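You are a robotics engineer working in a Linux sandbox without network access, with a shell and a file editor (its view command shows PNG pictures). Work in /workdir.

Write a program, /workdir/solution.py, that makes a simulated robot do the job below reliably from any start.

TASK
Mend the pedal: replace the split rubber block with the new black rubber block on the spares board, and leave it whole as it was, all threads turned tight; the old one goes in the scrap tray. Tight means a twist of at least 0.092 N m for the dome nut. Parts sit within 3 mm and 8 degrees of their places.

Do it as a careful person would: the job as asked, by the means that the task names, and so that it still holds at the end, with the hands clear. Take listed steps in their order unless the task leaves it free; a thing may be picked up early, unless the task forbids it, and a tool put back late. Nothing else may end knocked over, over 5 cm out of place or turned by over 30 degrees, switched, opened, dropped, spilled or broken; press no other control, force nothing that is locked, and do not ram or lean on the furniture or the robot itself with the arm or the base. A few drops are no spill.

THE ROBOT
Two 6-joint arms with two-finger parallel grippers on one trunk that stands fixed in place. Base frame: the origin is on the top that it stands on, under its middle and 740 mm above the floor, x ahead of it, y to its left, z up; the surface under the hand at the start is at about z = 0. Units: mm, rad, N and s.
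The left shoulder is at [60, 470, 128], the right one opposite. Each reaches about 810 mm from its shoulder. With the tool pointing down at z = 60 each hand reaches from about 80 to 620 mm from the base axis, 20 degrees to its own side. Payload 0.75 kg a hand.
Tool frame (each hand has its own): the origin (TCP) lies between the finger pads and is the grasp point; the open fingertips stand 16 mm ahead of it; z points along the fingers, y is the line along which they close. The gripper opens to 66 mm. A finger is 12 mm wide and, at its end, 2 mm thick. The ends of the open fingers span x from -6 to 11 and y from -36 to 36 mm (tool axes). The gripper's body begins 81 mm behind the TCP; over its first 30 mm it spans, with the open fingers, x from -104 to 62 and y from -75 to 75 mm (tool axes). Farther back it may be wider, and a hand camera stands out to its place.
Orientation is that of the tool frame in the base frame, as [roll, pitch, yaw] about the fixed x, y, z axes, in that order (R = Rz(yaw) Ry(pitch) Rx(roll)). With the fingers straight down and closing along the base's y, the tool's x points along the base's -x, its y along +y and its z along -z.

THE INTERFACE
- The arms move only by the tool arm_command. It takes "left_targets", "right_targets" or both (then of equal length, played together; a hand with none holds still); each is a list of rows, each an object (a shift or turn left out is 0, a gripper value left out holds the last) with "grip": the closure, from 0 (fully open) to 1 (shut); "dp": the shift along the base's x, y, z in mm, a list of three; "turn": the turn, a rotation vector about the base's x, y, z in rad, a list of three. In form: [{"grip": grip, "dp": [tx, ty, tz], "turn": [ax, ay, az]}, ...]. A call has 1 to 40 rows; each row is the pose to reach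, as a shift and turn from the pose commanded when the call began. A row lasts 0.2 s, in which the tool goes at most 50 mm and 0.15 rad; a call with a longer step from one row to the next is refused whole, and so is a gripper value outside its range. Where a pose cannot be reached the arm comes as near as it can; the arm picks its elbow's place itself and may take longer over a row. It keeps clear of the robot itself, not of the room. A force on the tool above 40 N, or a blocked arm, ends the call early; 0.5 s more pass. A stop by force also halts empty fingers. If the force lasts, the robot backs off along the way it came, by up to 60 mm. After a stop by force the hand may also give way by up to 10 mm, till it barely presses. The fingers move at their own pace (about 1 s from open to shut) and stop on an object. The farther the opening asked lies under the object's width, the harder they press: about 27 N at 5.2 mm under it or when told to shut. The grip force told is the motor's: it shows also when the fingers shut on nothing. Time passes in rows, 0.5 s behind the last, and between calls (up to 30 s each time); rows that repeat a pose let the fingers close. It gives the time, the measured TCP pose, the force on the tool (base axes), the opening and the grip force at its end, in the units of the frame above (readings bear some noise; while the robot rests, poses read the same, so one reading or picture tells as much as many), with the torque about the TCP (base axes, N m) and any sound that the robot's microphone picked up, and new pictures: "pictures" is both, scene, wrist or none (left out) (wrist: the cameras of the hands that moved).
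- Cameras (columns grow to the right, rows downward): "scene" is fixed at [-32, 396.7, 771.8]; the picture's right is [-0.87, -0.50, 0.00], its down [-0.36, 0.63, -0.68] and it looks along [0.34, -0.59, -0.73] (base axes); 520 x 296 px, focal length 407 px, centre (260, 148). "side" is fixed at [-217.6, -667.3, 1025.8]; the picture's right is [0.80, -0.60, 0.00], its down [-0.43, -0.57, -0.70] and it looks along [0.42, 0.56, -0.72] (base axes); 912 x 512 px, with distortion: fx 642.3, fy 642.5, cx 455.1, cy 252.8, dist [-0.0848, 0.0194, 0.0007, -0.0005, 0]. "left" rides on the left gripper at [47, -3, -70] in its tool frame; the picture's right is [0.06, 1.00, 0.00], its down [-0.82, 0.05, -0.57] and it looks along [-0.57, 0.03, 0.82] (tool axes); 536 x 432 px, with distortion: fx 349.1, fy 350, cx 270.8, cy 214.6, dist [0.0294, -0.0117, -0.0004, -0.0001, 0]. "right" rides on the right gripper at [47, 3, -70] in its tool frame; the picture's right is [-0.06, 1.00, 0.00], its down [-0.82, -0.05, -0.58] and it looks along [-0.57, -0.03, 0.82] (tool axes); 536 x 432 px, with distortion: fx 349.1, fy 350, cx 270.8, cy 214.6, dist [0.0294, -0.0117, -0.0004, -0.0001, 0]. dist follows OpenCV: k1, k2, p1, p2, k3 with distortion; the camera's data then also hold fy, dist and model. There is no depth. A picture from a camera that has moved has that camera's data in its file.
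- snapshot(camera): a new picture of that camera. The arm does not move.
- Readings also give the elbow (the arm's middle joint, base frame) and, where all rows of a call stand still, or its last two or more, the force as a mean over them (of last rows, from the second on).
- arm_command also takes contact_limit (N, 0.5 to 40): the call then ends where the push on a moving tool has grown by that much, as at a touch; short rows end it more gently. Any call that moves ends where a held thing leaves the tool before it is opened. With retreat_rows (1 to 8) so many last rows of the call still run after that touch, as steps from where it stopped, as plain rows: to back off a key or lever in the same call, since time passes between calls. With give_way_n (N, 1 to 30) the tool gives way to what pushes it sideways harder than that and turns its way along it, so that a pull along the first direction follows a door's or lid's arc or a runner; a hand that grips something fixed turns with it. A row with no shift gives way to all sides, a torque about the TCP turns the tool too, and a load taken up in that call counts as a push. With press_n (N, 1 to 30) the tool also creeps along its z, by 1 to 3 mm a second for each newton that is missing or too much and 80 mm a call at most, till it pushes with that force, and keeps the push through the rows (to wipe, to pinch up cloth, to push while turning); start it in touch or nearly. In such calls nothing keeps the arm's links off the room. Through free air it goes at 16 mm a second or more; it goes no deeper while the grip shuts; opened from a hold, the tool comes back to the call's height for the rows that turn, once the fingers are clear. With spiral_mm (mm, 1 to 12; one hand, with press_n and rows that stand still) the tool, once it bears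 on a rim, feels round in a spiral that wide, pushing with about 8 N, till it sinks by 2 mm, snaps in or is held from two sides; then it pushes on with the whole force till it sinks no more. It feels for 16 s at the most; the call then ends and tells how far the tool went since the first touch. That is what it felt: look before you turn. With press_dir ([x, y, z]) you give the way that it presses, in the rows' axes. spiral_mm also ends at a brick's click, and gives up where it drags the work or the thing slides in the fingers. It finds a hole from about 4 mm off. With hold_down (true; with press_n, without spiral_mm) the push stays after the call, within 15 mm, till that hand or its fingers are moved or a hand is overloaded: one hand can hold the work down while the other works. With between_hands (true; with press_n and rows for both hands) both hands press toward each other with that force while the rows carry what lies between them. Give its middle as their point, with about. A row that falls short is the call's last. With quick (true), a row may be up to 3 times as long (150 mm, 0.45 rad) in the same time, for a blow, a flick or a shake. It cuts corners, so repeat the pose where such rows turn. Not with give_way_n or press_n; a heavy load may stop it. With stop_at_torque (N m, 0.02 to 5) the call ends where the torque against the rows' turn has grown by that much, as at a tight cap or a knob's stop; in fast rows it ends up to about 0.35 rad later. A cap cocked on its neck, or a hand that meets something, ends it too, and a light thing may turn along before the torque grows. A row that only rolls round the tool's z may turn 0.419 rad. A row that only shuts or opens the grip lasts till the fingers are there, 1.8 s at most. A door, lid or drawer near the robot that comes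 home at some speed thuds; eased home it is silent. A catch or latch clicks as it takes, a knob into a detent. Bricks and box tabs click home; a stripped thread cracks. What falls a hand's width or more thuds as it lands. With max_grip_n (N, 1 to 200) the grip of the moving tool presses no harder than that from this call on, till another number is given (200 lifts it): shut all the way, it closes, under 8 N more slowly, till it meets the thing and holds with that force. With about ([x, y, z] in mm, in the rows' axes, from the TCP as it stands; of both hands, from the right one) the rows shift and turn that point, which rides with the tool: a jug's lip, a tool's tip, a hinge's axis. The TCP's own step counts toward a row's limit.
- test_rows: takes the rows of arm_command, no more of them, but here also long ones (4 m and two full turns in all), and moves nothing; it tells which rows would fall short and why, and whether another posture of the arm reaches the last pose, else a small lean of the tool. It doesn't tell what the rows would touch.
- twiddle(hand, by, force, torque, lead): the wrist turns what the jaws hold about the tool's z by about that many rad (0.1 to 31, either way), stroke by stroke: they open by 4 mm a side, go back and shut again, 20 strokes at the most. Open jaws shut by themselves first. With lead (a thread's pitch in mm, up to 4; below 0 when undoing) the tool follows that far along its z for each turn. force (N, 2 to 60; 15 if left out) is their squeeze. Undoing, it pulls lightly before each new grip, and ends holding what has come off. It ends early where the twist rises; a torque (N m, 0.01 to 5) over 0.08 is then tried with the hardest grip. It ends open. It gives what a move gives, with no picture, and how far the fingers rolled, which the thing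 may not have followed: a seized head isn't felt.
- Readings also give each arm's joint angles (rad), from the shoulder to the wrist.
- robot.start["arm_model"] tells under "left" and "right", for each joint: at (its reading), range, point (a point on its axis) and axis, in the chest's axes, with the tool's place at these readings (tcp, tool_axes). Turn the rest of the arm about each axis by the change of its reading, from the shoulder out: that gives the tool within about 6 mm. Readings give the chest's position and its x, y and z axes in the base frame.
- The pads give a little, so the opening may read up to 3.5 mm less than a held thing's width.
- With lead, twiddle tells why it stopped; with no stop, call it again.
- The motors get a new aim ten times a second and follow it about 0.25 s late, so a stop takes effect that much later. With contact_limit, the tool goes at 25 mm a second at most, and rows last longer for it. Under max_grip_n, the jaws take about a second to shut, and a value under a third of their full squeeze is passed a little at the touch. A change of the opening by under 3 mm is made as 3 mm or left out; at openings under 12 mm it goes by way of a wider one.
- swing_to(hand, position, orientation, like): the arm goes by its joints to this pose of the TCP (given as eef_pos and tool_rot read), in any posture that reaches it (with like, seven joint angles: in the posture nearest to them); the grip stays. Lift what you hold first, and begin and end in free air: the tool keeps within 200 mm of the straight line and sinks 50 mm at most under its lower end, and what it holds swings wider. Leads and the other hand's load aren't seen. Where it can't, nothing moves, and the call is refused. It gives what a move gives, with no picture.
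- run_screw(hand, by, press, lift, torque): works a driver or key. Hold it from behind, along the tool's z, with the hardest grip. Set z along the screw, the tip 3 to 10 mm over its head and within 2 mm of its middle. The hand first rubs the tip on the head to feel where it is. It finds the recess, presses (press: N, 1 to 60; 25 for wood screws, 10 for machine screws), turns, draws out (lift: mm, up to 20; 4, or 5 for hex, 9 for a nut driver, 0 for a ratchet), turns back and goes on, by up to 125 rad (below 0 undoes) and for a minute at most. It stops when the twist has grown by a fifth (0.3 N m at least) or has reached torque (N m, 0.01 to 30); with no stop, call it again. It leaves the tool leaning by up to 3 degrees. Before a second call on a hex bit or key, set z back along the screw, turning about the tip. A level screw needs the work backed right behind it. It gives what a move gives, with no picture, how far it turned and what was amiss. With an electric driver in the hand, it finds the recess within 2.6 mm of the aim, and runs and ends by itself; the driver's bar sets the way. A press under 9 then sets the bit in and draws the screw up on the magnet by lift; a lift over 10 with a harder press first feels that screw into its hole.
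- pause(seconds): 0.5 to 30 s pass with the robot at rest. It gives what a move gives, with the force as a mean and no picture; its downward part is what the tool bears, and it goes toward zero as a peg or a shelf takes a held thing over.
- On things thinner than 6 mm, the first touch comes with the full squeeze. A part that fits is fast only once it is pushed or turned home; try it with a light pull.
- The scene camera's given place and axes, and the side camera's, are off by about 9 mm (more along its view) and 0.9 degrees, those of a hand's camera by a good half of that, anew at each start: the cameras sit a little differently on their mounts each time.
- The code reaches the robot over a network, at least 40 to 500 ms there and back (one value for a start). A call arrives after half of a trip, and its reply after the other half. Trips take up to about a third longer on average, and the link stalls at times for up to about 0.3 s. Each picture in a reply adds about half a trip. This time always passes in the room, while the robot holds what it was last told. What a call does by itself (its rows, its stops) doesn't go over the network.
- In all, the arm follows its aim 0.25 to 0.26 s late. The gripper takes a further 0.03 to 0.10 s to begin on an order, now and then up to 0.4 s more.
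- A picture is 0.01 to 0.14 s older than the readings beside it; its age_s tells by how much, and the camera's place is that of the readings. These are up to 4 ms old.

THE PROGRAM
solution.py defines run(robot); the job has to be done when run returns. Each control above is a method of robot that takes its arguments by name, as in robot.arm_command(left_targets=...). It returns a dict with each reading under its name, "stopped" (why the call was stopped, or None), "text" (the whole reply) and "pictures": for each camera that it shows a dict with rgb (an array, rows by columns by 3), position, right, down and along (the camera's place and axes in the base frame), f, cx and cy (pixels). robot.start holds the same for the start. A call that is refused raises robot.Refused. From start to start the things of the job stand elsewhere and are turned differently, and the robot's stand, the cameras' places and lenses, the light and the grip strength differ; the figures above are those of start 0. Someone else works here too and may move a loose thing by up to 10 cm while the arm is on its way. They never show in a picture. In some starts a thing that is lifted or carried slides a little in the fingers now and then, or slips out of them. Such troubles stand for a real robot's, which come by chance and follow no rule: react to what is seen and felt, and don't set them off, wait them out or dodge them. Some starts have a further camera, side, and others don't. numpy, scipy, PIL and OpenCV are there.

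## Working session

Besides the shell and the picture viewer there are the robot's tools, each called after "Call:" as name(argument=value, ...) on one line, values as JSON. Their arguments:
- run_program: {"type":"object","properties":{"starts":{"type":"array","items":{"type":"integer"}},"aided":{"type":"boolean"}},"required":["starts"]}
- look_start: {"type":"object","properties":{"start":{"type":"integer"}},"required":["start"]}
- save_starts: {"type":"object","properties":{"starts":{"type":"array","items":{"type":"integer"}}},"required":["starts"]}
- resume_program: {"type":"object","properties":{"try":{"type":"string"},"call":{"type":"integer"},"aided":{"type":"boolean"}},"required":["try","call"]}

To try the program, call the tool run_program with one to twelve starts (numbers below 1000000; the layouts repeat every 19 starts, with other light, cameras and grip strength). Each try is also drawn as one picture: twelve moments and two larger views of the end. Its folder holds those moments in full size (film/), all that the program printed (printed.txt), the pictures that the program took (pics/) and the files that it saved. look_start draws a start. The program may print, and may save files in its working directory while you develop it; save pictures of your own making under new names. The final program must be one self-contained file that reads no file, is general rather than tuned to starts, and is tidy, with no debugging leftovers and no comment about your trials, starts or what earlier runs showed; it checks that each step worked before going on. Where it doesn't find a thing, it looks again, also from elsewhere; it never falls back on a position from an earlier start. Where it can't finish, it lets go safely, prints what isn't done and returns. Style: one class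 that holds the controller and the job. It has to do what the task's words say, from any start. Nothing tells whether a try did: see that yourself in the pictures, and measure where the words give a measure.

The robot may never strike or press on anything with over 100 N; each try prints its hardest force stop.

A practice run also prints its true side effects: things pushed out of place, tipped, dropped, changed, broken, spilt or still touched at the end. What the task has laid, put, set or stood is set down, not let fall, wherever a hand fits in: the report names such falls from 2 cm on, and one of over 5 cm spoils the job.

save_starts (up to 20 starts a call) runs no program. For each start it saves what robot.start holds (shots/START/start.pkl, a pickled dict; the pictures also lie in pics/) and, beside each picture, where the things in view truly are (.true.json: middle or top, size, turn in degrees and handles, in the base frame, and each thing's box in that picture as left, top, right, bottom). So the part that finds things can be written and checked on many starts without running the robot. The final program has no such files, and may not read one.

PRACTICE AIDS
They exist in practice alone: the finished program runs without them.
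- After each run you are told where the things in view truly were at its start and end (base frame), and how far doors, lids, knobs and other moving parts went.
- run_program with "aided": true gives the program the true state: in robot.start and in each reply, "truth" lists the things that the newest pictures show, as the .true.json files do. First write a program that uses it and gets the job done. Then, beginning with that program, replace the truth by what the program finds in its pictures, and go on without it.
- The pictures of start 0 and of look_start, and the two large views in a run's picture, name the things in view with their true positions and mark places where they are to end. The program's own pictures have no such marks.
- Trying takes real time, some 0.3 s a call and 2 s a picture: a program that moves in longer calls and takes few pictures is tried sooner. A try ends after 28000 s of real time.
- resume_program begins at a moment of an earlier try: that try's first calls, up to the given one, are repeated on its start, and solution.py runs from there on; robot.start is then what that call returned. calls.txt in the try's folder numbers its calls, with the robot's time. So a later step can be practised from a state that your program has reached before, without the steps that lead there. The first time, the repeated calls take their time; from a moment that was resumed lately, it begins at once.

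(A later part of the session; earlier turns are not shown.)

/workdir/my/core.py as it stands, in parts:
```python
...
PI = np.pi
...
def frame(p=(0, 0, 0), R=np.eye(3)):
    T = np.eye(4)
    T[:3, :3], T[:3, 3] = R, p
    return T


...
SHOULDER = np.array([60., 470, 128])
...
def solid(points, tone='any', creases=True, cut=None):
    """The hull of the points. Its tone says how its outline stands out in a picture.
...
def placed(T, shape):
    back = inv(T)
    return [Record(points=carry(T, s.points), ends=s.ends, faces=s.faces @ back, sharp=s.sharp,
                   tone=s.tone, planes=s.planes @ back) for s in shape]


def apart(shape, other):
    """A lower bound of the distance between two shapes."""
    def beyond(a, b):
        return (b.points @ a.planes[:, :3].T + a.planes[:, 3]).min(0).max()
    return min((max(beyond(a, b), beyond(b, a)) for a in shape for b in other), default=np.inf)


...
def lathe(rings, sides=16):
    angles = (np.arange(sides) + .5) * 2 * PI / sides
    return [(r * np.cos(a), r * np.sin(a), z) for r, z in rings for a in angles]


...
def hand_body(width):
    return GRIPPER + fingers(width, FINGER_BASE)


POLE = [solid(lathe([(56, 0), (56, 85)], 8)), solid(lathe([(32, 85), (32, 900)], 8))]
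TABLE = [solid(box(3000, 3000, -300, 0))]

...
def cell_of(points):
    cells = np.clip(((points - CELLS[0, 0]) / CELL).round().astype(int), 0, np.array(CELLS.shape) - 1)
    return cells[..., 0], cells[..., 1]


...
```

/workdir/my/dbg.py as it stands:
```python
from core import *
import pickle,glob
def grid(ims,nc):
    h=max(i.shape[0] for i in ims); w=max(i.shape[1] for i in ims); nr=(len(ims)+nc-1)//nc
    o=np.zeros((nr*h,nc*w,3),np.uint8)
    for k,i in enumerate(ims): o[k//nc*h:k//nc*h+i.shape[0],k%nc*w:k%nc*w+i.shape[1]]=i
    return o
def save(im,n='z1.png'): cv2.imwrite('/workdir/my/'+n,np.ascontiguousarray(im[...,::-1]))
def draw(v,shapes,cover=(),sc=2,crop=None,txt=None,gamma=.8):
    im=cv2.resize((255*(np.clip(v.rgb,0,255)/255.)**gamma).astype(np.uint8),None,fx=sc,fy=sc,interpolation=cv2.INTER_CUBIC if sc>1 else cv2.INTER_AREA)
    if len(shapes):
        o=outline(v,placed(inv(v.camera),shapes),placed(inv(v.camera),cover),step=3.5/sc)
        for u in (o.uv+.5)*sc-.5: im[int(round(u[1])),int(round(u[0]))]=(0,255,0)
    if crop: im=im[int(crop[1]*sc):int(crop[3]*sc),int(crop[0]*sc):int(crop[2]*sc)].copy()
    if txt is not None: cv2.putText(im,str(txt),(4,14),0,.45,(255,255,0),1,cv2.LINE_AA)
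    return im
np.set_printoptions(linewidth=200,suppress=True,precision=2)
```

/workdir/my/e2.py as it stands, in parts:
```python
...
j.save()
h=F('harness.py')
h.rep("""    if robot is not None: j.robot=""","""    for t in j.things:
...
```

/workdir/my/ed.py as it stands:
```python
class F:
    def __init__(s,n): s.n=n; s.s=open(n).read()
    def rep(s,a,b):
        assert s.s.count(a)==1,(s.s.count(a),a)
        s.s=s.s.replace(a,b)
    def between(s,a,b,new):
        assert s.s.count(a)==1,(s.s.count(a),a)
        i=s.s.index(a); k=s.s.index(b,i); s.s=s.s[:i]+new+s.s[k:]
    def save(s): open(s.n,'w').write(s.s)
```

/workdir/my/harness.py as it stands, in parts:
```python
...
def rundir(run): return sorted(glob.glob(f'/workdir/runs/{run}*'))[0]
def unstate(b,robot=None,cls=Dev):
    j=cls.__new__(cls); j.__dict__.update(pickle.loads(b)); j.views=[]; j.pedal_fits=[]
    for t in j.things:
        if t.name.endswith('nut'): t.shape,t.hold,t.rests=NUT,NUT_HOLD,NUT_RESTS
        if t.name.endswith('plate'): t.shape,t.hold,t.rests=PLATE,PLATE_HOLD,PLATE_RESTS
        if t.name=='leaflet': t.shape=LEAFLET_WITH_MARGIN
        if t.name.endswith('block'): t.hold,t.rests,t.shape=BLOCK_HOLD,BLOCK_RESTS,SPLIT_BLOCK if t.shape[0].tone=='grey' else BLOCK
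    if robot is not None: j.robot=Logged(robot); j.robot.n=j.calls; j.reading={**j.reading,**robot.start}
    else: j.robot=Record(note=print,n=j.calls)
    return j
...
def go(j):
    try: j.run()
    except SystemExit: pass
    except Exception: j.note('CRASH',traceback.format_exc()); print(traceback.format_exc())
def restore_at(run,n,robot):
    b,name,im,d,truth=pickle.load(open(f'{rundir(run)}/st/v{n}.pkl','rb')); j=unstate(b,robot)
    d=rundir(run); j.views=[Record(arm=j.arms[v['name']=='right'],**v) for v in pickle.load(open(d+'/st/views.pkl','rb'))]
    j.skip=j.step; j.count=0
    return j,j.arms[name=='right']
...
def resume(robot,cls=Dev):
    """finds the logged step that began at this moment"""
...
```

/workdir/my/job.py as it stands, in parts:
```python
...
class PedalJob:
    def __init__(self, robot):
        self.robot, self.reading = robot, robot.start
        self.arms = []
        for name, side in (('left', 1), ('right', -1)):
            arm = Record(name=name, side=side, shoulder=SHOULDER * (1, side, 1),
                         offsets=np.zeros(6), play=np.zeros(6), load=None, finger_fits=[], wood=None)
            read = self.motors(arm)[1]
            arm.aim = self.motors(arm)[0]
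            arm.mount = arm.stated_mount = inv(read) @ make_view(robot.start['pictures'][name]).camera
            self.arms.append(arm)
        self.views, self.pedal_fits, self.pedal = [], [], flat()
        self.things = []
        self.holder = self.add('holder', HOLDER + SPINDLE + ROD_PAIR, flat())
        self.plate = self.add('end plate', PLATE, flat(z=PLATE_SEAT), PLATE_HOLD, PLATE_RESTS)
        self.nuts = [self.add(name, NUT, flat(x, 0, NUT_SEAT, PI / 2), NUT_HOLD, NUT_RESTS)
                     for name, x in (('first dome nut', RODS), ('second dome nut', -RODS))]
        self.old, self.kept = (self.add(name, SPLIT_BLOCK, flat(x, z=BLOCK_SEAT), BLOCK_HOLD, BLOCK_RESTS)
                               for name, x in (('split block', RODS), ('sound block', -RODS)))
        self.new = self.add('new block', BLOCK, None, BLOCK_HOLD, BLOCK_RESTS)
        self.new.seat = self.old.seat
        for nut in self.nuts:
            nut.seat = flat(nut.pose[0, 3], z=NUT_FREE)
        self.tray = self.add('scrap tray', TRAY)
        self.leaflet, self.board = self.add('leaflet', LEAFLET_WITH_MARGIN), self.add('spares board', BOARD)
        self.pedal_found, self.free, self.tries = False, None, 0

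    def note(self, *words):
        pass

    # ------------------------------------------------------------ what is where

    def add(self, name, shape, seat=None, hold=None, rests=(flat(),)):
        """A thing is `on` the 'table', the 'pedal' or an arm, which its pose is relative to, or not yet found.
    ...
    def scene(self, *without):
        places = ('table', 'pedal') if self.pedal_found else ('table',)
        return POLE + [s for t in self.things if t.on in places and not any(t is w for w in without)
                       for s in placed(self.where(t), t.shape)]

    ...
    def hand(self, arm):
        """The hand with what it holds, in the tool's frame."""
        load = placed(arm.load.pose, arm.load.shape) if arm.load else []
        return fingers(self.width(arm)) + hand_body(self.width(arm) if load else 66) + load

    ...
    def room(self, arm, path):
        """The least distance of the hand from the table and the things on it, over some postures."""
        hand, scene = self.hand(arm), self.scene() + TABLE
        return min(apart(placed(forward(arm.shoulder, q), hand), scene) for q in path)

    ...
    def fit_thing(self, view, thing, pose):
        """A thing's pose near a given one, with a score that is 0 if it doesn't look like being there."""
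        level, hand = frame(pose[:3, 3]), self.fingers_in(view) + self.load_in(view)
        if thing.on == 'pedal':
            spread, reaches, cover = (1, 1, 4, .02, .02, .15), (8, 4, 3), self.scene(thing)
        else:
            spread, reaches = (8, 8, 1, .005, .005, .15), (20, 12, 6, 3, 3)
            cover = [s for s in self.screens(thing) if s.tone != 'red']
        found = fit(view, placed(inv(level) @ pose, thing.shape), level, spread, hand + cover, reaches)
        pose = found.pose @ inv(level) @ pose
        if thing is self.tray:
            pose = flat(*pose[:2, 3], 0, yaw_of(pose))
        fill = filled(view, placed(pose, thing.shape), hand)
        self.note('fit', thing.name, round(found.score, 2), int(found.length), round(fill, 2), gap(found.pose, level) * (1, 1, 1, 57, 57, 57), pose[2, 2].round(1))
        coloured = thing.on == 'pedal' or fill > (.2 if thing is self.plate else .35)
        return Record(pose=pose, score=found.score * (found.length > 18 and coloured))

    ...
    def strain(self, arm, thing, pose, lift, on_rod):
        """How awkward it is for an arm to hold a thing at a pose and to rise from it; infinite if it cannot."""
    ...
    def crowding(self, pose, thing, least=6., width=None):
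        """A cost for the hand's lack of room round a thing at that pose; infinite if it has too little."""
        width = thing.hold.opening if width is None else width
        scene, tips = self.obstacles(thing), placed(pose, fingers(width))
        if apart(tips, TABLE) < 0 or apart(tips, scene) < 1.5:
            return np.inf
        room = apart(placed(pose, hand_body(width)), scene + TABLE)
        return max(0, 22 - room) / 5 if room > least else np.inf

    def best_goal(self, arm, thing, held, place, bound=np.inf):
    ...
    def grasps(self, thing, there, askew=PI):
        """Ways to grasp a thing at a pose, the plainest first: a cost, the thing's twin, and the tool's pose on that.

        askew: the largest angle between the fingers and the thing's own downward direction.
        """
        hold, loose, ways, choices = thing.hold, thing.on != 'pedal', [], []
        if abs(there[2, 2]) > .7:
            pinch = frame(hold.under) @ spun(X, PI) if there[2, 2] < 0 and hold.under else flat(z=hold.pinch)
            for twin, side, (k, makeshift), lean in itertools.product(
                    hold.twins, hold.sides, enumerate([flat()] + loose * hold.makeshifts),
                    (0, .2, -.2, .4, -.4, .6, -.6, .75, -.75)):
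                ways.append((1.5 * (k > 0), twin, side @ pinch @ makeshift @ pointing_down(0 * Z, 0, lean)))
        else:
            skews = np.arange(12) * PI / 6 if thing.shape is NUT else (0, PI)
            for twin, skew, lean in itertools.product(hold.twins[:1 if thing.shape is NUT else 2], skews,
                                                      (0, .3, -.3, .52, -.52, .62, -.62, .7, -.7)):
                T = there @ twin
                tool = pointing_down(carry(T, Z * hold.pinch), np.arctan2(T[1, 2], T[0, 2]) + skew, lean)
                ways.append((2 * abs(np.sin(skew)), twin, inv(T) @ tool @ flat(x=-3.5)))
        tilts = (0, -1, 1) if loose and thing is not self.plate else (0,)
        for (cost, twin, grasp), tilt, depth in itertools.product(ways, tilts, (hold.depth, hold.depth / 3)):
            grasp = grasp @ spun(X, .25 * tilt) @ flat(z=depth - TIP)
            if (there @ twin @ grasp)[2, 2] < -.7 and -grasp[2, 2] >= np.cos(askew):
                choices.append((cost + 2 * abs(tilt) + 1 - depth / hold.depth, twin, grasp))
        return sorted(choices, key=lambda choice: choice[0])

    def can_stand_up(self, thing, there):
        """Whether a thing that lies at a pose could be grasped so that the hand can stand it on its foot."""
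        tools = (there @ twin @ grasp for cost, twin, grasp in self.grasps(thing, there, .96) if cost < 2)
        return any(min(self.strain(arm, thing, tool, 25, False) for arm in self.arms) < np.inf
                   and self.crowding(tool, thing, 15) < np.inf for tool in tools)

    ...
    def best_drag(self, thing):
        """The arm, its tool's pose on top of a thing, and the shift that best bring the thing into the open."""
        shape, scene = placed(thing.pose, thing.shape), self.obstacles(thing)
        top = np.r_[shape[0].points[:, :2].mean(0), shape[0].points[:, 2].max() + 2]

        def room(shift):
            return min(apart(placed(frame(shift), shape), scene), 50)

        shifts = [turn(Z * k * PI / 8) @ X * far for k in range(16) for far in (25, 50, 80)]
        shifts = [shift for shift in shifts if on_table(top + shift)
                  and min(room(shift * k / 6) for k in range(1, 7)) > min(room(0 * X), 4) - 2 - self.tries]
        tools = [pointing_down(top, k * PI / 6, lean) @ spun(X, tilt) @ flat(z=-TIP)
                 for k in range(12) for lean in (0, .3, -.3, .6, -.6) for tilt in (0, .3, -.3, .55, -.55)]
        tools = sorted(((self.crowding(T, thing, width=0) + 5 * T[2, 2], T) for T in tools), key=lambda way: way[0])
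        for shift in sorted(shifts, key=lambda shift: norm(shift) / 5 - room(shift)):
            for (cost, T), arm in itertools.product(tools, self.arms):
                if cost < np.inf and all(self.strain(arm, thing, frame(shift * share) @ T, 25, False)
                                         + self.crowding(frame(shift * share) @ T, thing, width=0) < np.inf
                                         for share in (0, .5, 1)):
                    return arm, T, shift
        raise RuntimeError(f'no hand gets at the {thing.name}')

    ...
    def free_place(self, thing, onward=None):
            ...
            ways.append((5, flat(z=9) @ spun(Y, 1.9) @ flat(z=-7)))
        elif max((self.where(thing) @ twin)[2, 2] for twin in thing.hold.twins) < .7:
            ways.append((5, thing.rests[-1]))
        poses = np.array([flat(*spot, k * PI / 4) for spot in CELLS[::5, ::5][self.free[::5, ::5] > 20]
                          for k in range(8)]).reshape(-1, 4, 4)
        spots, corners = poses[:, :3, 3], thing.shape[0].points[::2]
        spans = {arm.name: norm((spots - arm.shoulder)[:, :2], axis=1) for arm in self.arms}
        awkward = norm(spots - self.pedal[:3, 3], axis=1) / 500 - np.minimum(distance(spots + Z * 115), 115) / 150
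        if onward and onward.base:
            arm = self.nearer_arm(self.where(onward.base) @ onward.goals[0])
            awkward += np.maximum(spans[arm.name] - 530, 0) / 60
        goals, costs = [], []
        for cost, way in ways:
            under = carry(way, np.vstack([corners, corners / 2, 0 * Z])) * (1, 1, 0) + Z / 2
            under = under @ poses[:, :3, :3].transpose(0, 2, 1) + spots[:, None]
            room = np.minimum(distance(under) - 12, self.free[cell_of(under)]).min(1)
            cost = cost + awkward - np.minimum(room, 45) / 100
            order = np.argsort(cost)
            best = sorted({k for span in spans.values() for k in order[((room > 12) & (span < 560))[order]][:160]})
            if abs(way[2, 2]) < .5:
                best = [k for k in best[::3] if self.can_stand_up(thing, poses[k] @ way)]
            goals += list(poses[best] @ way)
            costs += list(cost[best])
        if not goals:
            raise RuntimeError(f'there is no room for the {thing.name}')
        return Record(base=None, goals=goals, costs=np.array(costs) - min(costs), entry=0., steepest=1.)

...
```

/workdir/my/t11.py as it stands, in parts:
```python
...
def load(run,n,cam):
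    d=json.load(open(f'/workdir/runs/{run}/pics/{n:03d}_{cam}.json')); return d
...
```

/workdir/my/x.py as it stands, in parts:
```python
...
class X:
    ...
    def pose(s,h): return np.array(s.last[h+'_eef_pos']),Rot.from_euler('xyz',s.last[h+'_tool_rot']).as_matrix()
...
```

```bash
cd /workdir/my; cat > /tmp/e.py <<'EOF'
from ed import F
c=F('core.py')
c.rep("""TABLE = [""","""ARM_FEET = [solid(lathe([(75, 0), (75, 250)], 8) + SHOULDER * (1, side, 0)) for side in (-1, 1)]
TABLE = [""")
c.save()
j=F('job.py')
j.rep("hand, scene = self.hand(arm), self.scene() + TABLE","hand, scene = self.hand(arm), self.scene() + ARM_FEET + TABLE")
j.rep("""        room = apart(placed(pose, hand_body(width)), scene + TABLE)
        return max(0, 22 - room) / 5 if room > least else np.inf
""","""        body = placed(pose, hand_body(width))
        room, corners = apart(body, scene + ARM_FEET + TABLE), np.vstack([s.points for s in body])
        over_clutter = not self.free[cell_of(corners[corners[:, 2] < 50])].all()
        return max(0, 22 - room) / 5 + 2 * over_clutter if room > least else np.inf
""")
j.rep("""            spread, reaches = (8, 8, 1, .005, .005, .15), (20, 12, 6, 3, 3)
""","""            tilt = .005 + .04 * self.doubt
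            spread, reaches = (8, 8, 1 + 2 * self.doubt, tilt, tilt, .15), (20, 12, 6, 3, 3)
""")
j.rep("""        self.pedal_found, self.free, self.tries = False, None, 0
""","""        self.pedal_found, self.free, self.tries = False, None, 0
        self.dice = np.random.default_rng(0)

    @property
    def doubt(self):
        \"\"\"Grows when a step keeps failing: things may then lie askew, and other grasps and spots are tried.\"\"\"
        return max(0, self.tries - 1)
""")
j.rep("""                choices.append((cost + 2 * abs(tilt) + 1 - depth / hold.depth, twin, grasp))
""","""                cost += 2 * abs(tilt) + 1 - depth / hold.depth + self.doubt * self.dice.random() / 2
                choices.append((cost, twin, grasp))
""")
j.rep("""        if onward and onward.base:
""","""        awkward += np.maximum(260 - np.minimum(*spans.values()), 0) / 40 + self.doubt * self.dice.random(len(spots))
        if onward and onward.base:
""")
j.save()
h=F('harness.py')
h.rep("j.views=[]; j.pedal_fits=[]\n","j.views=[]; j.pedal_fits=[]; j.dice=np.random.default_rng(0)\n")
h.save()
EOF
PYTHONPATH=. python /tmp/e.py; grep "^STEP [79]" ../runs/040_start210/log.txt ../runs/040_start206/log.txt; grep "^#28[6-9]\|^#29[0-6]" ../runs/040_start210/log.txt | cut -c1-100; grep "^#48[5-9]" ../runs/040_start206/log.txt | cut -c1-100
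```

```text
../runs/040_start210/log.txt:STEP 7 put_on ['new block'] after call 269 t 567.9
../runs/040_start206/log.txt:STEP 7 put_on ['new block'] after call 347 t 708.4
../runs/040_start206/log.txt:STEP 9 fasten ['second dome nut'] after call 423 t 821.2
#286 arm l r5  t 594.3 p [384.9, 153.1, 79.5] F [-0.1, 0.0, -3.1] Tz 0.04 w 22.7 g 25.8 q6 -1.08 
#287 arm l r15  t 598.0 p [260.6, -1.4, 202.9] F [-2.6, 6.3, -2.4] Tz -0.01 w 22.7 g 25.9 q6 -0.154 
#288 arm l r1  t 599.4 p [260.3, -2.0, 203.4] F [-1.8, 3.2, -2.1] Tz 0.01 w 32.6 g 0.1 q6 -0.147 !! 
#289 arm l r1  t 600.6 p [260.5, -1.9, 203.9] F [-2.3, 3.6, -2.6] Tz 0.0 w 0.0 g 20.5 q6 -0.147 
#290 pause {'seconds': 0.5}
#291 arm l r1  t 603.6 p [261.0, -2.0, 204.4] F [0.1, -0.1, -0.4] Tz -0.07 w 22.1 g 0.0 q6 -0.147 
#292 arm l r4  t 605.0 p [261.3, -1.0, 232.9] F [-3.6, 6.3, -2.9] Tz 0.0 w 22.1 g 0.1 q6 -0.147 
#293 swi l r0  t 605.8 p [261.2, -1.0, 229.8] F [0.3, -0.2, 1.7] Tz 0.0 w 22.1 g 0.1 q6 -0.147 
#294 arm r r1  t 606.9 p [281.8, -408.1, 301.9] F [1.5, 0.1, 1.0] Tz 0.02 w 46.4 g 0.1 q6 -0.033 
#295 swi r r0  t 607.7 p [281.7, -408.1, 302.0] F [0.5, 0.2, 1.8] Tz -0.01 w 46.4 g 0.0 q6 -0.033 
#296 arm l r15  t 612.0 p [144.6, 85.2, 241.1] F [1.2, -4.5, 1.1] Tz 0.02 w 65.9 g 0.1 q6 0.284 
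#485 snapshot {'camera': 'left'}
#486 arm l r1  t 937.3 p [390.5, 10.3, 16.0] F [-2.7, 2.7, 0.5] Tz 0.05 w 11.1 g 33.0 q6 1.504 
#487 arm l r5  t 939.0 p [390.8, 11.7, 29.1] F [-0.2, -0.5, -0.7] Tz -0.05 w 11.0 g 33.2 q6 1.471 
#488 arm l r40  t 948.4 p [84.4, 290.5, 290.9] F [0.6, -1.7, 1.7] Tz -0.07 w 11.0 g 33.1 q6 1.185 
#489 arm l r14  t 952.4 p [89.7, 290.9, 45.0] F [-0.2, -0.1, 2.2] Tz 0.05 w 11.0 g 32.9 q6 1.883 
```

```bash
cd /workdir/my; cat > ../solution.py <<'EOF'
import sys; sys.path.insert(0,'/workdir/my')
from harness import *
def run(robot):
    j,arm=restore_at('040_start210',297,robot); j.stop=8
    go(j)
EOF
```

```text
(no output)
```

Call:
resume_program(try="040_start210", call=297, aided=true)

```text
start 210: the program ran to its end; ended at 789 s after 86 calls; force stops 0; side effects: none; picture: runs/041_start210/film.png
truly, at the start (base frame, mm): pedal holder middle [182.0, 14.0, 67.0], turned -64.0 degrees; black rubber block middle [167.0, 45.0, 88.0], turned -64.0 degrees; black rubber block middle [385.0, 148.0, 33.0], turned -15.0 degrees; pedal end plate middle [182.0, 14.0, 126.0], turned -64.0 degrees; dome nut middle [167.0, 45.0, 132.0], turned -64.0 degrees; dome nut middle [197.0, -16.0, 132.0], turned -64.0 degrees; split rubber block middle [197.0, -16.0, 88.0], turned -64.0 degrees; scrap tray top [273.0, -174.0, 4.0], turned -100.0 degrees; scrap tray middle [273.0, -174.0, 15.0], turned -100.0 degrees; spares board middle [277.0, 221.0, 16.0], turned -85.0 degrees; pedal leaflet middle [534.0, 38.0, 133.0], turned -93.0 degrees; folded orange t-shirt middle [359.0, 457.0, 31.0], turned -89.0 degrees; folded blue shorts middle [361.0, -460.0, 24.0], turned -89.0 degrees; folded blue shorts middle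 [367.0, -454.0, 8.0], turned -91.0 degrees
truly, at the end (base frame, mm): pedal holder middle [182.0, 14.0, 67.0], turned -64.0 degrees; black rubber block middle [167.0, 45.0, 88.0], turned -64.0 degrees; black rubber block middle [197.0, -16.0, 88.0], turned -64.0 degrees; pedal end plate middle [294.0, 35.0, 6.0], turned -1.0 degrees; dome nut middle [93.0, 177.0, 8.0], turned -91.0 degrees; dome nut middle [422.0, -101.0, 7.0], turned 13.0 degrees; split rubber block middle [272.0, -172.0, 37.0], turned -145.0 degrees; scrap tray top [273.0, -174.0, 4.0], turned -100.0 degrees; scrap tray middle [273.0, -174.0, 15.0], turned -100.0 degrees; spares board middle [277.0, 221.0, 16.0], turned -85.0 degrees; folded orange t-shirt middle [359.0, 457.0, 31.0], turned -89.0 degrees; folded orange t-shirt middle [368.0, 462.0, 10.0], turned -91.0 degrees; pedal leaflet middle [534.0, 38.0, 133.0], turned -93.0 degrees; blue shorts middle [622.0, 417.0, 34.0], its own corners (two of the hem, then the upper outer ends) [[573.0, 425.0, 1.0], [580.0, 306.0, 1.0], [687.0, 295.0, 4.0], [713.0, 443.0, 3.0]], the middle of its top edge [642.0, 338.0, 1.0], 18% lying open
Trouble: the new block is not where it was.
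Trouble: the new block is not where it was.
```

```bash
cd /workdir/my; cat > ../solution.py <<'EOF'
import sys; sys.path.insert(0,'/workdir/my')
from harness import *
class Drag(Dev):
    done=set()
    def best_grasp(s,thing,place):
        if thing.name not in s.done: return None
        return super().best_grasp(thing,place)
    def drag(s,thing):
        s.done.add(thing.name); super().drag(thing)
def run(robot):
    j=resume(robot,Drag); go(j)
EOF
```

```text
(no output)
```

Call:
resume_program(try="039_start200", call=316, aided=true)

```text
start 200: the program ran to its end; ended at 1468 s after 390 calls; force stops 0; side effects: none; picture: runs/042_start200/film.png
truly, at the start (base frame, mm): pedal holder middle [165.0, 61.0, 67.0], turned -79.0 degrees; black rubber block middle [159.0, 95.0, 88.0], turned -79.0 degrees; black rubber block middle [108.0, 241.0, 12.0], turned 179.0 degrees; pedal end plate middle [165.0, 61.0, 126.0], turned -79.0 degrees; dome nut middle [159.0, 95.0, 132.0], turned -79.0 degrees; dome nut middle [172.0, 28.0, 132.0], turned -79.0 degrees; split rubber block middle [172.0, 28.0, 88.0], turned -79.0 degrees; scrap tray top [229.0, -129.0, 4.0], turned -77.0 degrees; spares board middle [232.0, 257.0, 16.0], turned -100.0 degrees; folded blue shorts middle [311.0, -410.0, 24.0], turned -89.0 degrees; pedal leaflet middle [487.0, 69.0, 133.0], turned -83.0 degrees; folded blue shorts middle [317.0, -404.0, 8.0], turned -91.0 degrees; folded orange t-shirt middle [310.0, 507.0, 31.0], turned -89.0 degrees; folded orange t-shirt middle [318.0, 512.0, 10.0], turned -91.0 degrees; orange t-shirt middle [584.0, -305.0, 35.0], its own corners (two of the hem, then the upper outer ends) [[503.0, -300.0, 2.0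], [579.0, -282.0, 1.0], [600.0, -403.0, 1.0], [523.0, -232.0, 3.0]], the middle of its top edge [676.0, -357.0, 2.0], 17% lying open; scrap tray middle [229.0, -129.0, 15.0], turned -77.0 degrees
truly, at the end (base frame, mm): pedal holder middle [165.0, 61.0, 67.0], turned -79.0 degrees; black rubber block middle [159.0, 95.0, 88.0], turned -79.0 degrees; black rubber block middle [172.0, 28.0, 88.0], turned 11.0 degrees; pedal end plate middle [165.0, 62.0, 126.0], turned -79.0 degrees; dome nut middle [159.0, 95.0, 132.0], turned 48.0 degrees; dome nut middle [171.0, 28.0, 132.0], turned -96.0 degrees; split rubber block middle [229.0, -130.0, 37.0], turned -123.0 degrees; scrap tray top [229.0, -129.0, 4.0], turned -77.0 degrees; folded blue shorts middle [311.0, -410.0, 24.0], turned -89.0 degrees; folded orange t-shirt middle [310.0, 507.0, 31.0], turned -89.0 degrees; folded blue shorts middle [317.0, -404.0, 8.0], turned -91.0 degrees; folded orange t-shirt middle [318.0, 512.0, 10.0], turned -91.0 degrees; spares board middle [232.0, 257.0, 16.0], turned -100.0 degrees; blue shorts middle [572.0, 466.0, 34.0], its own corners (two of the hem, then the upper outer ends) [[523.0, 475.0, 1.0], [530.0, 356.0, 1.0], [638.0, 344.0, 4.0], [664.0, 493.0, 3.0]], the middle of its top edge [592.0, 388.0, 1.0], 18% lying open; scrap tray middle [229.0, -129.0, 15.0], turned -77.0 degrees; orange t-shirt middle [584.0, -305.0, 35.0], its own corners (two of the hem, then the upper outer ends) [[503.0, -300.0, 2.0], [579.0, -282.0, 1.0], [600.0, -403.0, 1.0], [523.0, -232.0, 3.0]], the middle of its top edge [676.0, -357.0, 2.0], 17% lying open
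The second dome nut is tight at about 0.16 N m.
The first dome nut is tight at about 0.22 N m.
The pedal is mended.
```

```bash
cd /workdir/my; grep -A16 " drag " ../runs/042_start200/log.txt | grep -v "^    go" | sed 's/  */ /g' | cut -c1-130 | head -60
```

```text
 drag left [-9.57 23.1 0. ] [0. 0.3 0. ]
#317 arm l r27 t 716.2 p [270.8, 7.5, 73.9] F [0.4, -1.8, 1.0] Tz -0.02 w 40.5 g 0.1 q6 1.038 
#318 arm l r1 t 717.2 p [269.5, 8.1, 71.1] F [0.3, -0.1, 1.0] Tz 0.02 w 40.5 g 0.0 q6 1.037 
#319 snapshot {'camera': 'left'}
 fit end plate 0.75 178 0.89 [ 0.29 -0.17 -0.73 -0.06 0.09 -0.14] 1.0
#320 arm l r2 t 719.1 p [261.4, 7.9, 49.9] F [0.1, -0.6, 1.5] Tz -0.02 w 40.5 g 0.0 q6 1.025 
#321 arm l r1 t 720.2 p [261.8, 7.2, 45.5] F [-0.4, 0.8, 0.2] Tz -0.03 w 40.5 g 0.1 q6 1.025 
#322 snapshot {'camera': 'left'}
 fit end plate 0.72 195 0.89 [-0.5 -0.52 0.65 -0.04 0.09 -0.02] 1.0
#323 arm l r1 t 721.9 p [261.9, 7.5, 44.4] F [-1.2, 1.6, -0.7] Tz 0.03 w 0.0 g 20.8 q6 1.028 
#324 arm l r3 t 723.5 p [255.9, 7.8, 26.8] F [2.6, -1.1, 0.4] Tz -0.02 w 0.0 g 20.6 q6 1.021 
#325 arm l r1 t 724.5 p [253.4, 8.1, 20.6] F [-3.2, 4.4, -0.8] Tz 0.04 w 0.0 g 21.1 q6 1.018 
--
 drag left [ 0. 50. 0.] [0. 0.3 0. ]
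#334 arm l r36 t 754.3 p [263.4, 22.7, 70.1] F [-0.2, -1.2, 1.4] Tz 0.0 w 41.0 g 0.0 q6 1.023 
#335 arm l r1 t 755.3 p [261.6, 22.8, 68.7] F [0.4, -1.0, -0.5] Tz 0.02 w 41.0 g 0.1 q6 1.023 
#336 arm l r1 t 756.4 p [264.2, 22.3, 70.6] F [-1.4, 1.5, -1.5] Tz 0.03 w 41.0 g 0.1 q6 1.023 
#337 snapshot {'camera': 'left'}
 fit end plate 0.75 181 0.89 [ 0.55 -0.25 -0.3 -0.01 0.11 0.26] 1.0
#338 arm l r2 t 758.3 p [255.7, 20.1, 48.2] F [0.5, -1.1, 1.3] Tz -0.02 w 41.0 g 0.1 q6 1.014 
#339 arm l r1 t 759.4 p [254.2, 22.5, 45.8] F [-0.9, -1.2, 1.0] Tz 0.03 w 41.0 g 0.1 q6 1.019 
#340 snapshot {'camera': 'left'}
 fit end plate 0.75 189 0.89 [-0.15 0.09 0.56 -0.02 0.13 -0.02] 1.0
#341 arm l r1 t 761.6 p [254.9, 23.2, 45.2] F [0.4, -0.8, -0.1] Tz -0.03 w 0.0 g 16.6 q6 1.016 
#342 arm l r3 t 763.0 p [250.4, 23.0, 25.4] F [-0.1, -1.1, 1.2] Tz 0.01 w 0.0 g 17.2 q6 1.007 
--
 drag left [ 9.57 23.1 0. ] [0. 0.3 0. ]
#350 arm l r10 t 786.4 p [262.0, 66.1, 72.0] F [0.7, -0.6, 1.6] Tz -0.06 w 41.0 g 0.2 q6 0.962 
#351 arm l r1 t 787.4 p [263.4, 66.5, 70.1] F [0.7, -1.4, 1.7] Tz 0.02 w 41.0 g 0.1 q6 0.949 
#352 snapshot {'camera': 'left'}
 fit end plate 0.75 184 0.89 [-0.49 -0.18 -0.74 0.04 0.08 0.02] 1.0
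#353 arm l r2 t 789.6 p [254.4, 65.9, 48.4] F [-0.3, 0.8, 1.0] Tz -0.01 w 41.0 g 0.0 q6 0.946 
#354 snapshot {'camera': 'left'}
 fit end plate 0.74 182 0.88 [ 0.2 -0.13 -0.07 0. 0.11 -0.16] 1.0
#355 arm l r1 t 791.8 p [253.0, 67.2, 47.3] F [-1.4, 2.5, -0.6] Tz 0.02 w 0.0 g 16.9 q6 0.949 
#356 arm l r4 t 793.5 p [251.6, 65.1, 24.5] F [0.4, -0.4, 1.8] Tz -0.03 w 0.0 g 17.0 q6 0.941 
#357 arm l r1 t 794.6 p [248.2, 64.9, 22.7] F [1.6, -2.2, 0.7] Tz -0.01 w 0.0 g 17.1 q6 0.934 
#358 arm l r8 t 797.0 p [254.9, 82.6, 18.5] F [1.3, -6.1, 4.4] Tz 0.0 w 0.0 g 16.9 q6 0.88 
#359 arm l r6 t 799.1 p [269.8, 90.5, 53.6] F [-0.4, 0.2, -3.6] Tz 0.01 w 0.0 g 16.9 q6 0.899 
--
 drag left [25. 0. 0.] [ 0. -0. 0.]
#399 arm l r19 t 871.5 p [277.5, 11.1, 81.1] F [0.9, -0.6, 1.6] Tz -0.02 w 21.6 g 0.1 q6 1.161 
#400 arm l r1 t 872.6 p [278.9, 11.1, 78.2] F [-3.3, 5.3, 0.3] Tz 0.01 w 21.6 g 0.0 q6 1.155 
#401 snapshot {'camera': 'left'}
 fit second dome nut 0.63 64 0.78 [-0.28 0.2 0.06 -0.01 -0.01 -1.23] 1.0
#402 arm l r2 t 874.6 p [279.8, 11.0, 55.4] F [0.9, -1.0, 1.7] Tz 0.0 w 21.6 g 0.1 q6 1.131 
#403 snapshot {'camera': 'left'}
 fit second dome nut 0.6 74 0.75 [ 1. -0.38 0.19 0.01 -0. 0.15] 1.0
#404 arm l r1 t 876.3 p [278.6, 11.3, 53.1] F [1.4, -0.9, -0.4] Tz -0.02 w 0.0 g 22.7 q6 1.131 
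#405 arm l r3 t 877.7 p [279.3, 8.7, 33.1] F [-1.6, -0.3, 7.5] Tz -0.01 w 0.0 g 22.8 q6 1.136 
#406 arm l r1 t 878.8 p [279.3, 10.3, 32.9] F [-2.7, 1.6, 4.6] Tz 0.0 w 0.0 g 23.3 q6 1.131 
#407 arm l r1 t 879.9 p [279.6, 10.5, 32.8] F [-3.3, 1.8, 14.6] Tz -0.02 w 0.0 g 22.7 q6 1.129 
--
 drag left [ 0. 25. 0.] [ 0. -0. 1.57]
#559 arm l r37 t 1202.9 p [319.0, 69.7, 79.2] F [0.0, -0.5, 1.3] Tz 0.01 w 22.4 g 0.1 q6 2.621 
#560 arm l r1 t 1204.0 p [319.5, 71.7, 76.1] F [2.5, -4.9, 0.6] Tz 0.01 w 22.4 g 0.1 q6 2.601 
#561 arm l r1 t 1205.0 p [319.6, 71.6, 79.9] F [2.7, -3.3, -0.6] Tz -0.01 w 22.4 g 0.0 q6 2.597 
#562 snapshot {'camera': 'left'}
 fit first dome nut 0.59 63 0.9 [ 0.07 -0.42 0. 0.03 0.01 -0.74] 1.0
#563 arm l r2 t 1206.9 p [318.4, 73.0, 59.4] F [0.5, -1.3, 1.3] Tz -0.01 w 22.4 g 0.0 q6 2.571 
```

```bash
cd /workdir/my; grep "^#32[5-9]\|^#34[2-6]\|^#40[7-9]\|^#41[0-3]\|^#56[6-9]\|^#57[0-3]\| drag \|OFF\|grasp\|relay" ../runs/042_start200/log.txt | sed 's/  */ /g' | cut -c1-120 | head -50
```

```text
 drag left [-9.57 23.1 0. ] [0. 0.3 0. ]
#325 arm l r1 t 724.5 p [253.4, 8.1, 20.6] F [-3.2, 4.4, -0.8] Tz 0.04 w 0.0 g 21.1 q6 1.018 
#326 arm l r1 t 725.7 p [254.4, 7.0, 21.7] F [-0.3, 1.5, -1.4] Tz -0.04 w 0.0 g 20.4 q6 1.016 
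#327 arm l r1 t 726.7 p [254.9, 6.9, 22.2] F [-0.3, -0.6, -2.4] Tz 0.03 w 0.0 g 20.7 q6 1.026 
#328 arm l r8 t 729.2 p [247.4, 25.3, 19.1] F [2.9, -5.8, 0.5] Tz -0.06 w 0.0 g 21.2 q6 0.991 
#329 arm l r6 t 731.3 p [258.7, 29.0, 56.8] F [-0.7, 0.8, -2.3] Tz -0.03 w 0.0 g 20.4 q6 1.009 
 OFF end plate table [246.0, 27.0, 6.0] yaw -74.0 tilt 0 err [ 5.3 -10.9 0.5]
 drag left [ 0. 50. 0.] [0. 0.3 0. ]
#342 arm l r3 t 763.0 p [250.4, 23.0, 25.4] F [-0.1, -1.1, 1.2] Tz 0.01 w 0.0 g 17.2 q6 1.007 
#343 arm l r1 t 764.1 p [248.7, 22.1, 22.9] F [0.2, 0.2, 1.3] Tz -0.01 w 0.0 g 17.2 q6 1.007 
#344 arm l r13 t 767.6 p [248.9, 67.8, 18.6] F [1.8, -6.1, 3.6] Tz 0.04 w 0.0 g 17.0 q6 0.929 
#345 arm l r6 t 769.6 p [260.6, 74.0, 53.2] F [-0.3, 0.0, -1.6] Tz 0.04 w 0.0 g 16.5 q6 0.946 
#346 arm l r19 t 775.1 p [213.2, 123.8, 137.8] F [0.9, -2.0, 0.7] Tz -0.03 w 65.9 g 0.1 q6 0.14 
 drag left [ 9.57 23.1 0. ] [0. 0.3 0. ]
 OFF end plate table [252.0, 86.0, 6.0] yaw -91.0 tilt 0 err [ -0.9 -10.7 1.1]
 grasp end plate left [ 0. -0.4 0. ] [-14.95 0. 18.2 ]
 drag left [25. 0. 0.] [ 0. -0. 0.]
#407 arm l r1 t 879.9 p [279.6, 10.5, 32.8] F [-3.3, 1.8, 14.6] Tz -0.02 w 0.0 g 22.7 q6 1.129 
#408 arm l r1 t 881.0 p [279.8, 10.5, 33.0] F [-3.8, 0.5, 12.4] Tz 0.0 w 0.0 g 22.3 q6 1.141 
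#409 arm l r9 t 883.6 p [302.8, 11.0, 17.5] F [-6.0, 6.0, 3.0] Tz 0.03 w 0.0 g 22.6 q6 1.098 
#410 arm l r6 t 885.6 p [306.8, 14.8, 53.5] F [-0.8, 0.7, -2.7] Tz 0.01 w 0.0 g 22.5 q6 1.098 
#411 arm l r19 t 890.9 p [287.1, 41.6, 105.3] F [-0.1, -1.5, 0.8] Tz 0.02 w 65.9 g 0.0 q6 0.063 
#412 snapshot {'camera': 'left'}
 OFF second dome nut table [296.0, 26.0, 6.0] yaw -104.0 tilt 90 err [-10.3 8.7 -1.9]
#413 arm l r8 t 894.8 p [279.2, 48.5, 86.6] F [0.4, 0.0, 1.5] Tz -0.01 w 65.9 g 0.1 q6 0.072 
 grasp second dome nut right [-0.99 0.99 1.34] [-0. 13.64 6.56]
 relay
 grasp second dome nut left [-0.74 0.74 1.44] [-0. 12.77 10.83]
 relay
 grasp second dome nut left [ 0. -0. 0.] [ 0. 0. 19.2]
 drag left [ 0. 25. 0.] [ 0. -0. 1.57]
#566 arm l r1 t 1209.6 p [319.0, 72.4, 53.9] F [1.7, -2.5, 0.2] Tz -0.02 w 0.0 g 20.5 q6 2.585 
#567 arm l r3 t 1211.0 p [318.1, 72.6, 32.9] F [0.8, 0.4, 4.8] Tz -0.04 w 0.0 g 20.8 q6 2.571 
#568 arm l r1 t 1212.0 p [318.7, 71.7, 32.8] F [-4.0, 4.7, 5.4] Tz 0.02 w 0.0 g 20.7 q6 2.571 
#569 arm l r1 t 1213.1 p [319.7, 71.4, 32.7] F [-4.9, 5.2, 6.9] Tz 0.01 w 0.0 g 20.8 q6 2.569 
#570 arm l r1 t 1214.2 p [320.0, 71.2, 32.6] F [-3.2, 1.4, 11.6] Tz -0.02 w 0.0 g 20.7 q6 2.571 
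#571 arm l r8 t 1216.6 p [321.3, 88.8, 32.8] F [2.8, -7.5, 10.5] Tz -0.03 w 0.0 g 21.2 q6 2.538 
#572 arm l r6 t 1218.7 p [319.0, 98.0, 58.2] F [-1.5, -0.9, -2.0] Tz -0.01 w 0.0 g 20.8 q6 2.539 
#573 arm l r34 t 1227.1 p [302.3, 127.9, 102.0] F [0.6, -0.6, 1.0] Tz 0.0 w 65.9 g 0.1 q6 -0.117 
 OFF first dome nut table [325.0, 96.0, 8.0] yaw -91.0 tilt 0 err [ 5.2 -7.8 -0.2]
 grasp first dome nut left [ 0. -0. 0.] [ 0. 0. 19.2]
```

```bash
cd /workdir/my; cat > /tmp/e.py <<'EOF'
from ed import F
j=F('job.py')
j.between("    def can_stand_up(self","    def best_grasp",'''    def can_grasp(self, thing, there, askew=PI):
        """Whether a plain grasp would get at a loose thing at that pose."""
        tools = (there @ twin @ grasp for cost, twin, grasp in self.grasps(thing, there, askew) if cost < 2)
        return any(min(self.strain(arm, thing, tool, 25, False) for arm in self.arms) < np.inf
                   and self.crowding(tool, thing, 15) < np.inf for tool in tools)

''')
j.rep("if self.can_stand_up(thing, poses[k] @ way)]","if self.can_grasp(thing, poses[k] @ way, .96)]")
j.rep("""        for shift in sorted(shifts, key=lambda shift: norm(shift) / 5 - room(shift)):
""","""        shifts.sort(key=lambda shift: norm(shift) / 8 - room(shift))
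        for shift in sorted(shifts, key=lambda shift: not self.can_grasp(thing, frame(shift) @ thing.pose)):
""")
j.rep("for far in (25, 50, 80)]","for far in (30, 60, 90)]")
j.save()
EOF
PYTHONPATH=. python /tmp/e.py; cat > t45.py <<'EOF'
from harness import *
import sys
d=rundir(sys.argv[1]); last={}
for f in sorted(glob.glob(d+'/st/v[0-9]*.pkl'),key=lambda f:int(f.split('/v')[-1][:-4])):
    tr=pickle.load(open(f,'rb'))[4] or []
    s=[(u['centre'],u['yaw']) for u in tr if u['name']==sys.argv[2] and 'centre' in u and abs(u['centre'][1]-float(sys.argv[3]))<8]
    if s and s!=last: print(f.split('/')[-1],s); last=s
EOF
python t45.py 040_start212 'black rubber block' 46; grep "^STEP\|DROP" ../runs/040_start212/log.txt | cut -c1-100;  python t44.py plate
```

```text
v5.pkl [([336.0, 46.0, 88.0], -89.0)]
v446.pkl [([337.0, 46.0, 88.0], -84.0)]
STEP 0 get_ready [] after call 0 t 0.0
STEP 1 find ['scrap tray'] after call 56 t 135.5
STEP 2 find ['new block'] after call 58 t 142.4
STEP 3 take_off ['first dome nut'] after call 61 t 156.6
    DROP first dome nut [225.81 -16.42 167.35] row 39 of 58 pedal frame [  24.33 -112.8   166.93]
STEP 4 take_off ['second dome nut'] after call 129 t 303.4
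    DROP second dome nut [381.35 178.   172.86] row 8 of 18 pedal frame [-170.99   41.57  172.57]
STEP 5 take_off ['end plate'] after call 192 t 436.1
    DROP end plate [141.46  73.71 184.42] row 13 of 26 pedal frame [ -65.18 -198.26  184.41]
STEP 6 scrap ['split block'] after call 221 t 488.0
STEP 7 put_on ['new block'] after call 248 t 532.4
STEP 8 put_on ['end plate'] after call 293 t 596.5
STEP 9 fasten ['second dome nut'] after call 326 t 643.1
STEP 10 fasten ['first dome nut'] after call 443 t 833.5
    DROP first dome nut [239.28 -19.67 174.48] row 9 of 18 pedal frame [ 27.03 -99.37 174.64]
STEP 11 clear_off [] after call 578 t 1073.5
202 [412.  16.] h 0 up 1.0 pedal frame [17. 75.] 8 [(5, 'leaflet'), (6, 'holder')] no drag
208 [344. 112.] h 0 up 1.0 pedal frame [-86. -25.] -80 [(4, 'holder'), (43, 'sound block')] drag [-30.   0.   0.] False
plate dragged 20 stuck 2 of 128 longest 4.178893089294434
```

```bash
cd /workdir/my && ls; wc -l core.py job.py; cat build.py
```

```text
__pycache__
arm.py
build.py
bundle.py
cal.pkl
core.py
dbg.py
dev_stub.py
e1.py
e2.py
e3.py
e4.py
e5.py
e6.py
e7.py
e8.py
ed.py
final.py
geo.py
harness.py
job.py
kin.py
l.sh
m.sh
mont.py
mount.pkl
old
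plan.py
pv.py
t1.py
t10.py
t11.py
t12.py
t13.py
t14.py
t15.py
t16.py
t17.py
t18.py
t19.py
t2.py
t20.py
t21.py
t22.py
t23.py
t24.py
t25.py
t26.py
t27.py
t28.py
t29.py
t3.py
t30.py
t31.py
t32.py
t33.py
t34.py
t35.py
t36.py
t37.py
t38.py
t39.py
t4.py
t40.py
t41.py
t42.py
t43.py
t44.py
t45.py
t5.py
t6.py
t7.py
t8.py
t9.py
v.py
vis.py
x.py
x2.py
x3.py
z1.png
z2.png
  523 core.py
 1187 job.py
 1710 total
import re
core=open('/workdir/my/core.py').read(); job=open('/workdir/my/job.py').read()
job=job.replace('from core import *\n\n','').replace("    def note(self, *words):\n        pass\n\n","")
job=''.join(l for l in job.splitlines(True) if not l.lstrip().startswith('self.note('))
head='''"""Mends the pedal: swaps its split rubber block for the new one and does up both dome nuts.

The hands' cameras find everything. Shapes of the parts are fitted to the pictures' edges, and pictures of the
fingers and of the pedal from several sides tell the errors of each arm and camera. Each step checks its result;
after a mishap the hands lift clear, the things are looked for anew and the step is tried again.
"""
'''
open('/workdir/my/final.py','w').write(head+core+'\n\n'+job+'\n\ndef run(robot):\n    PedalJob(robot).run()\n')
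```

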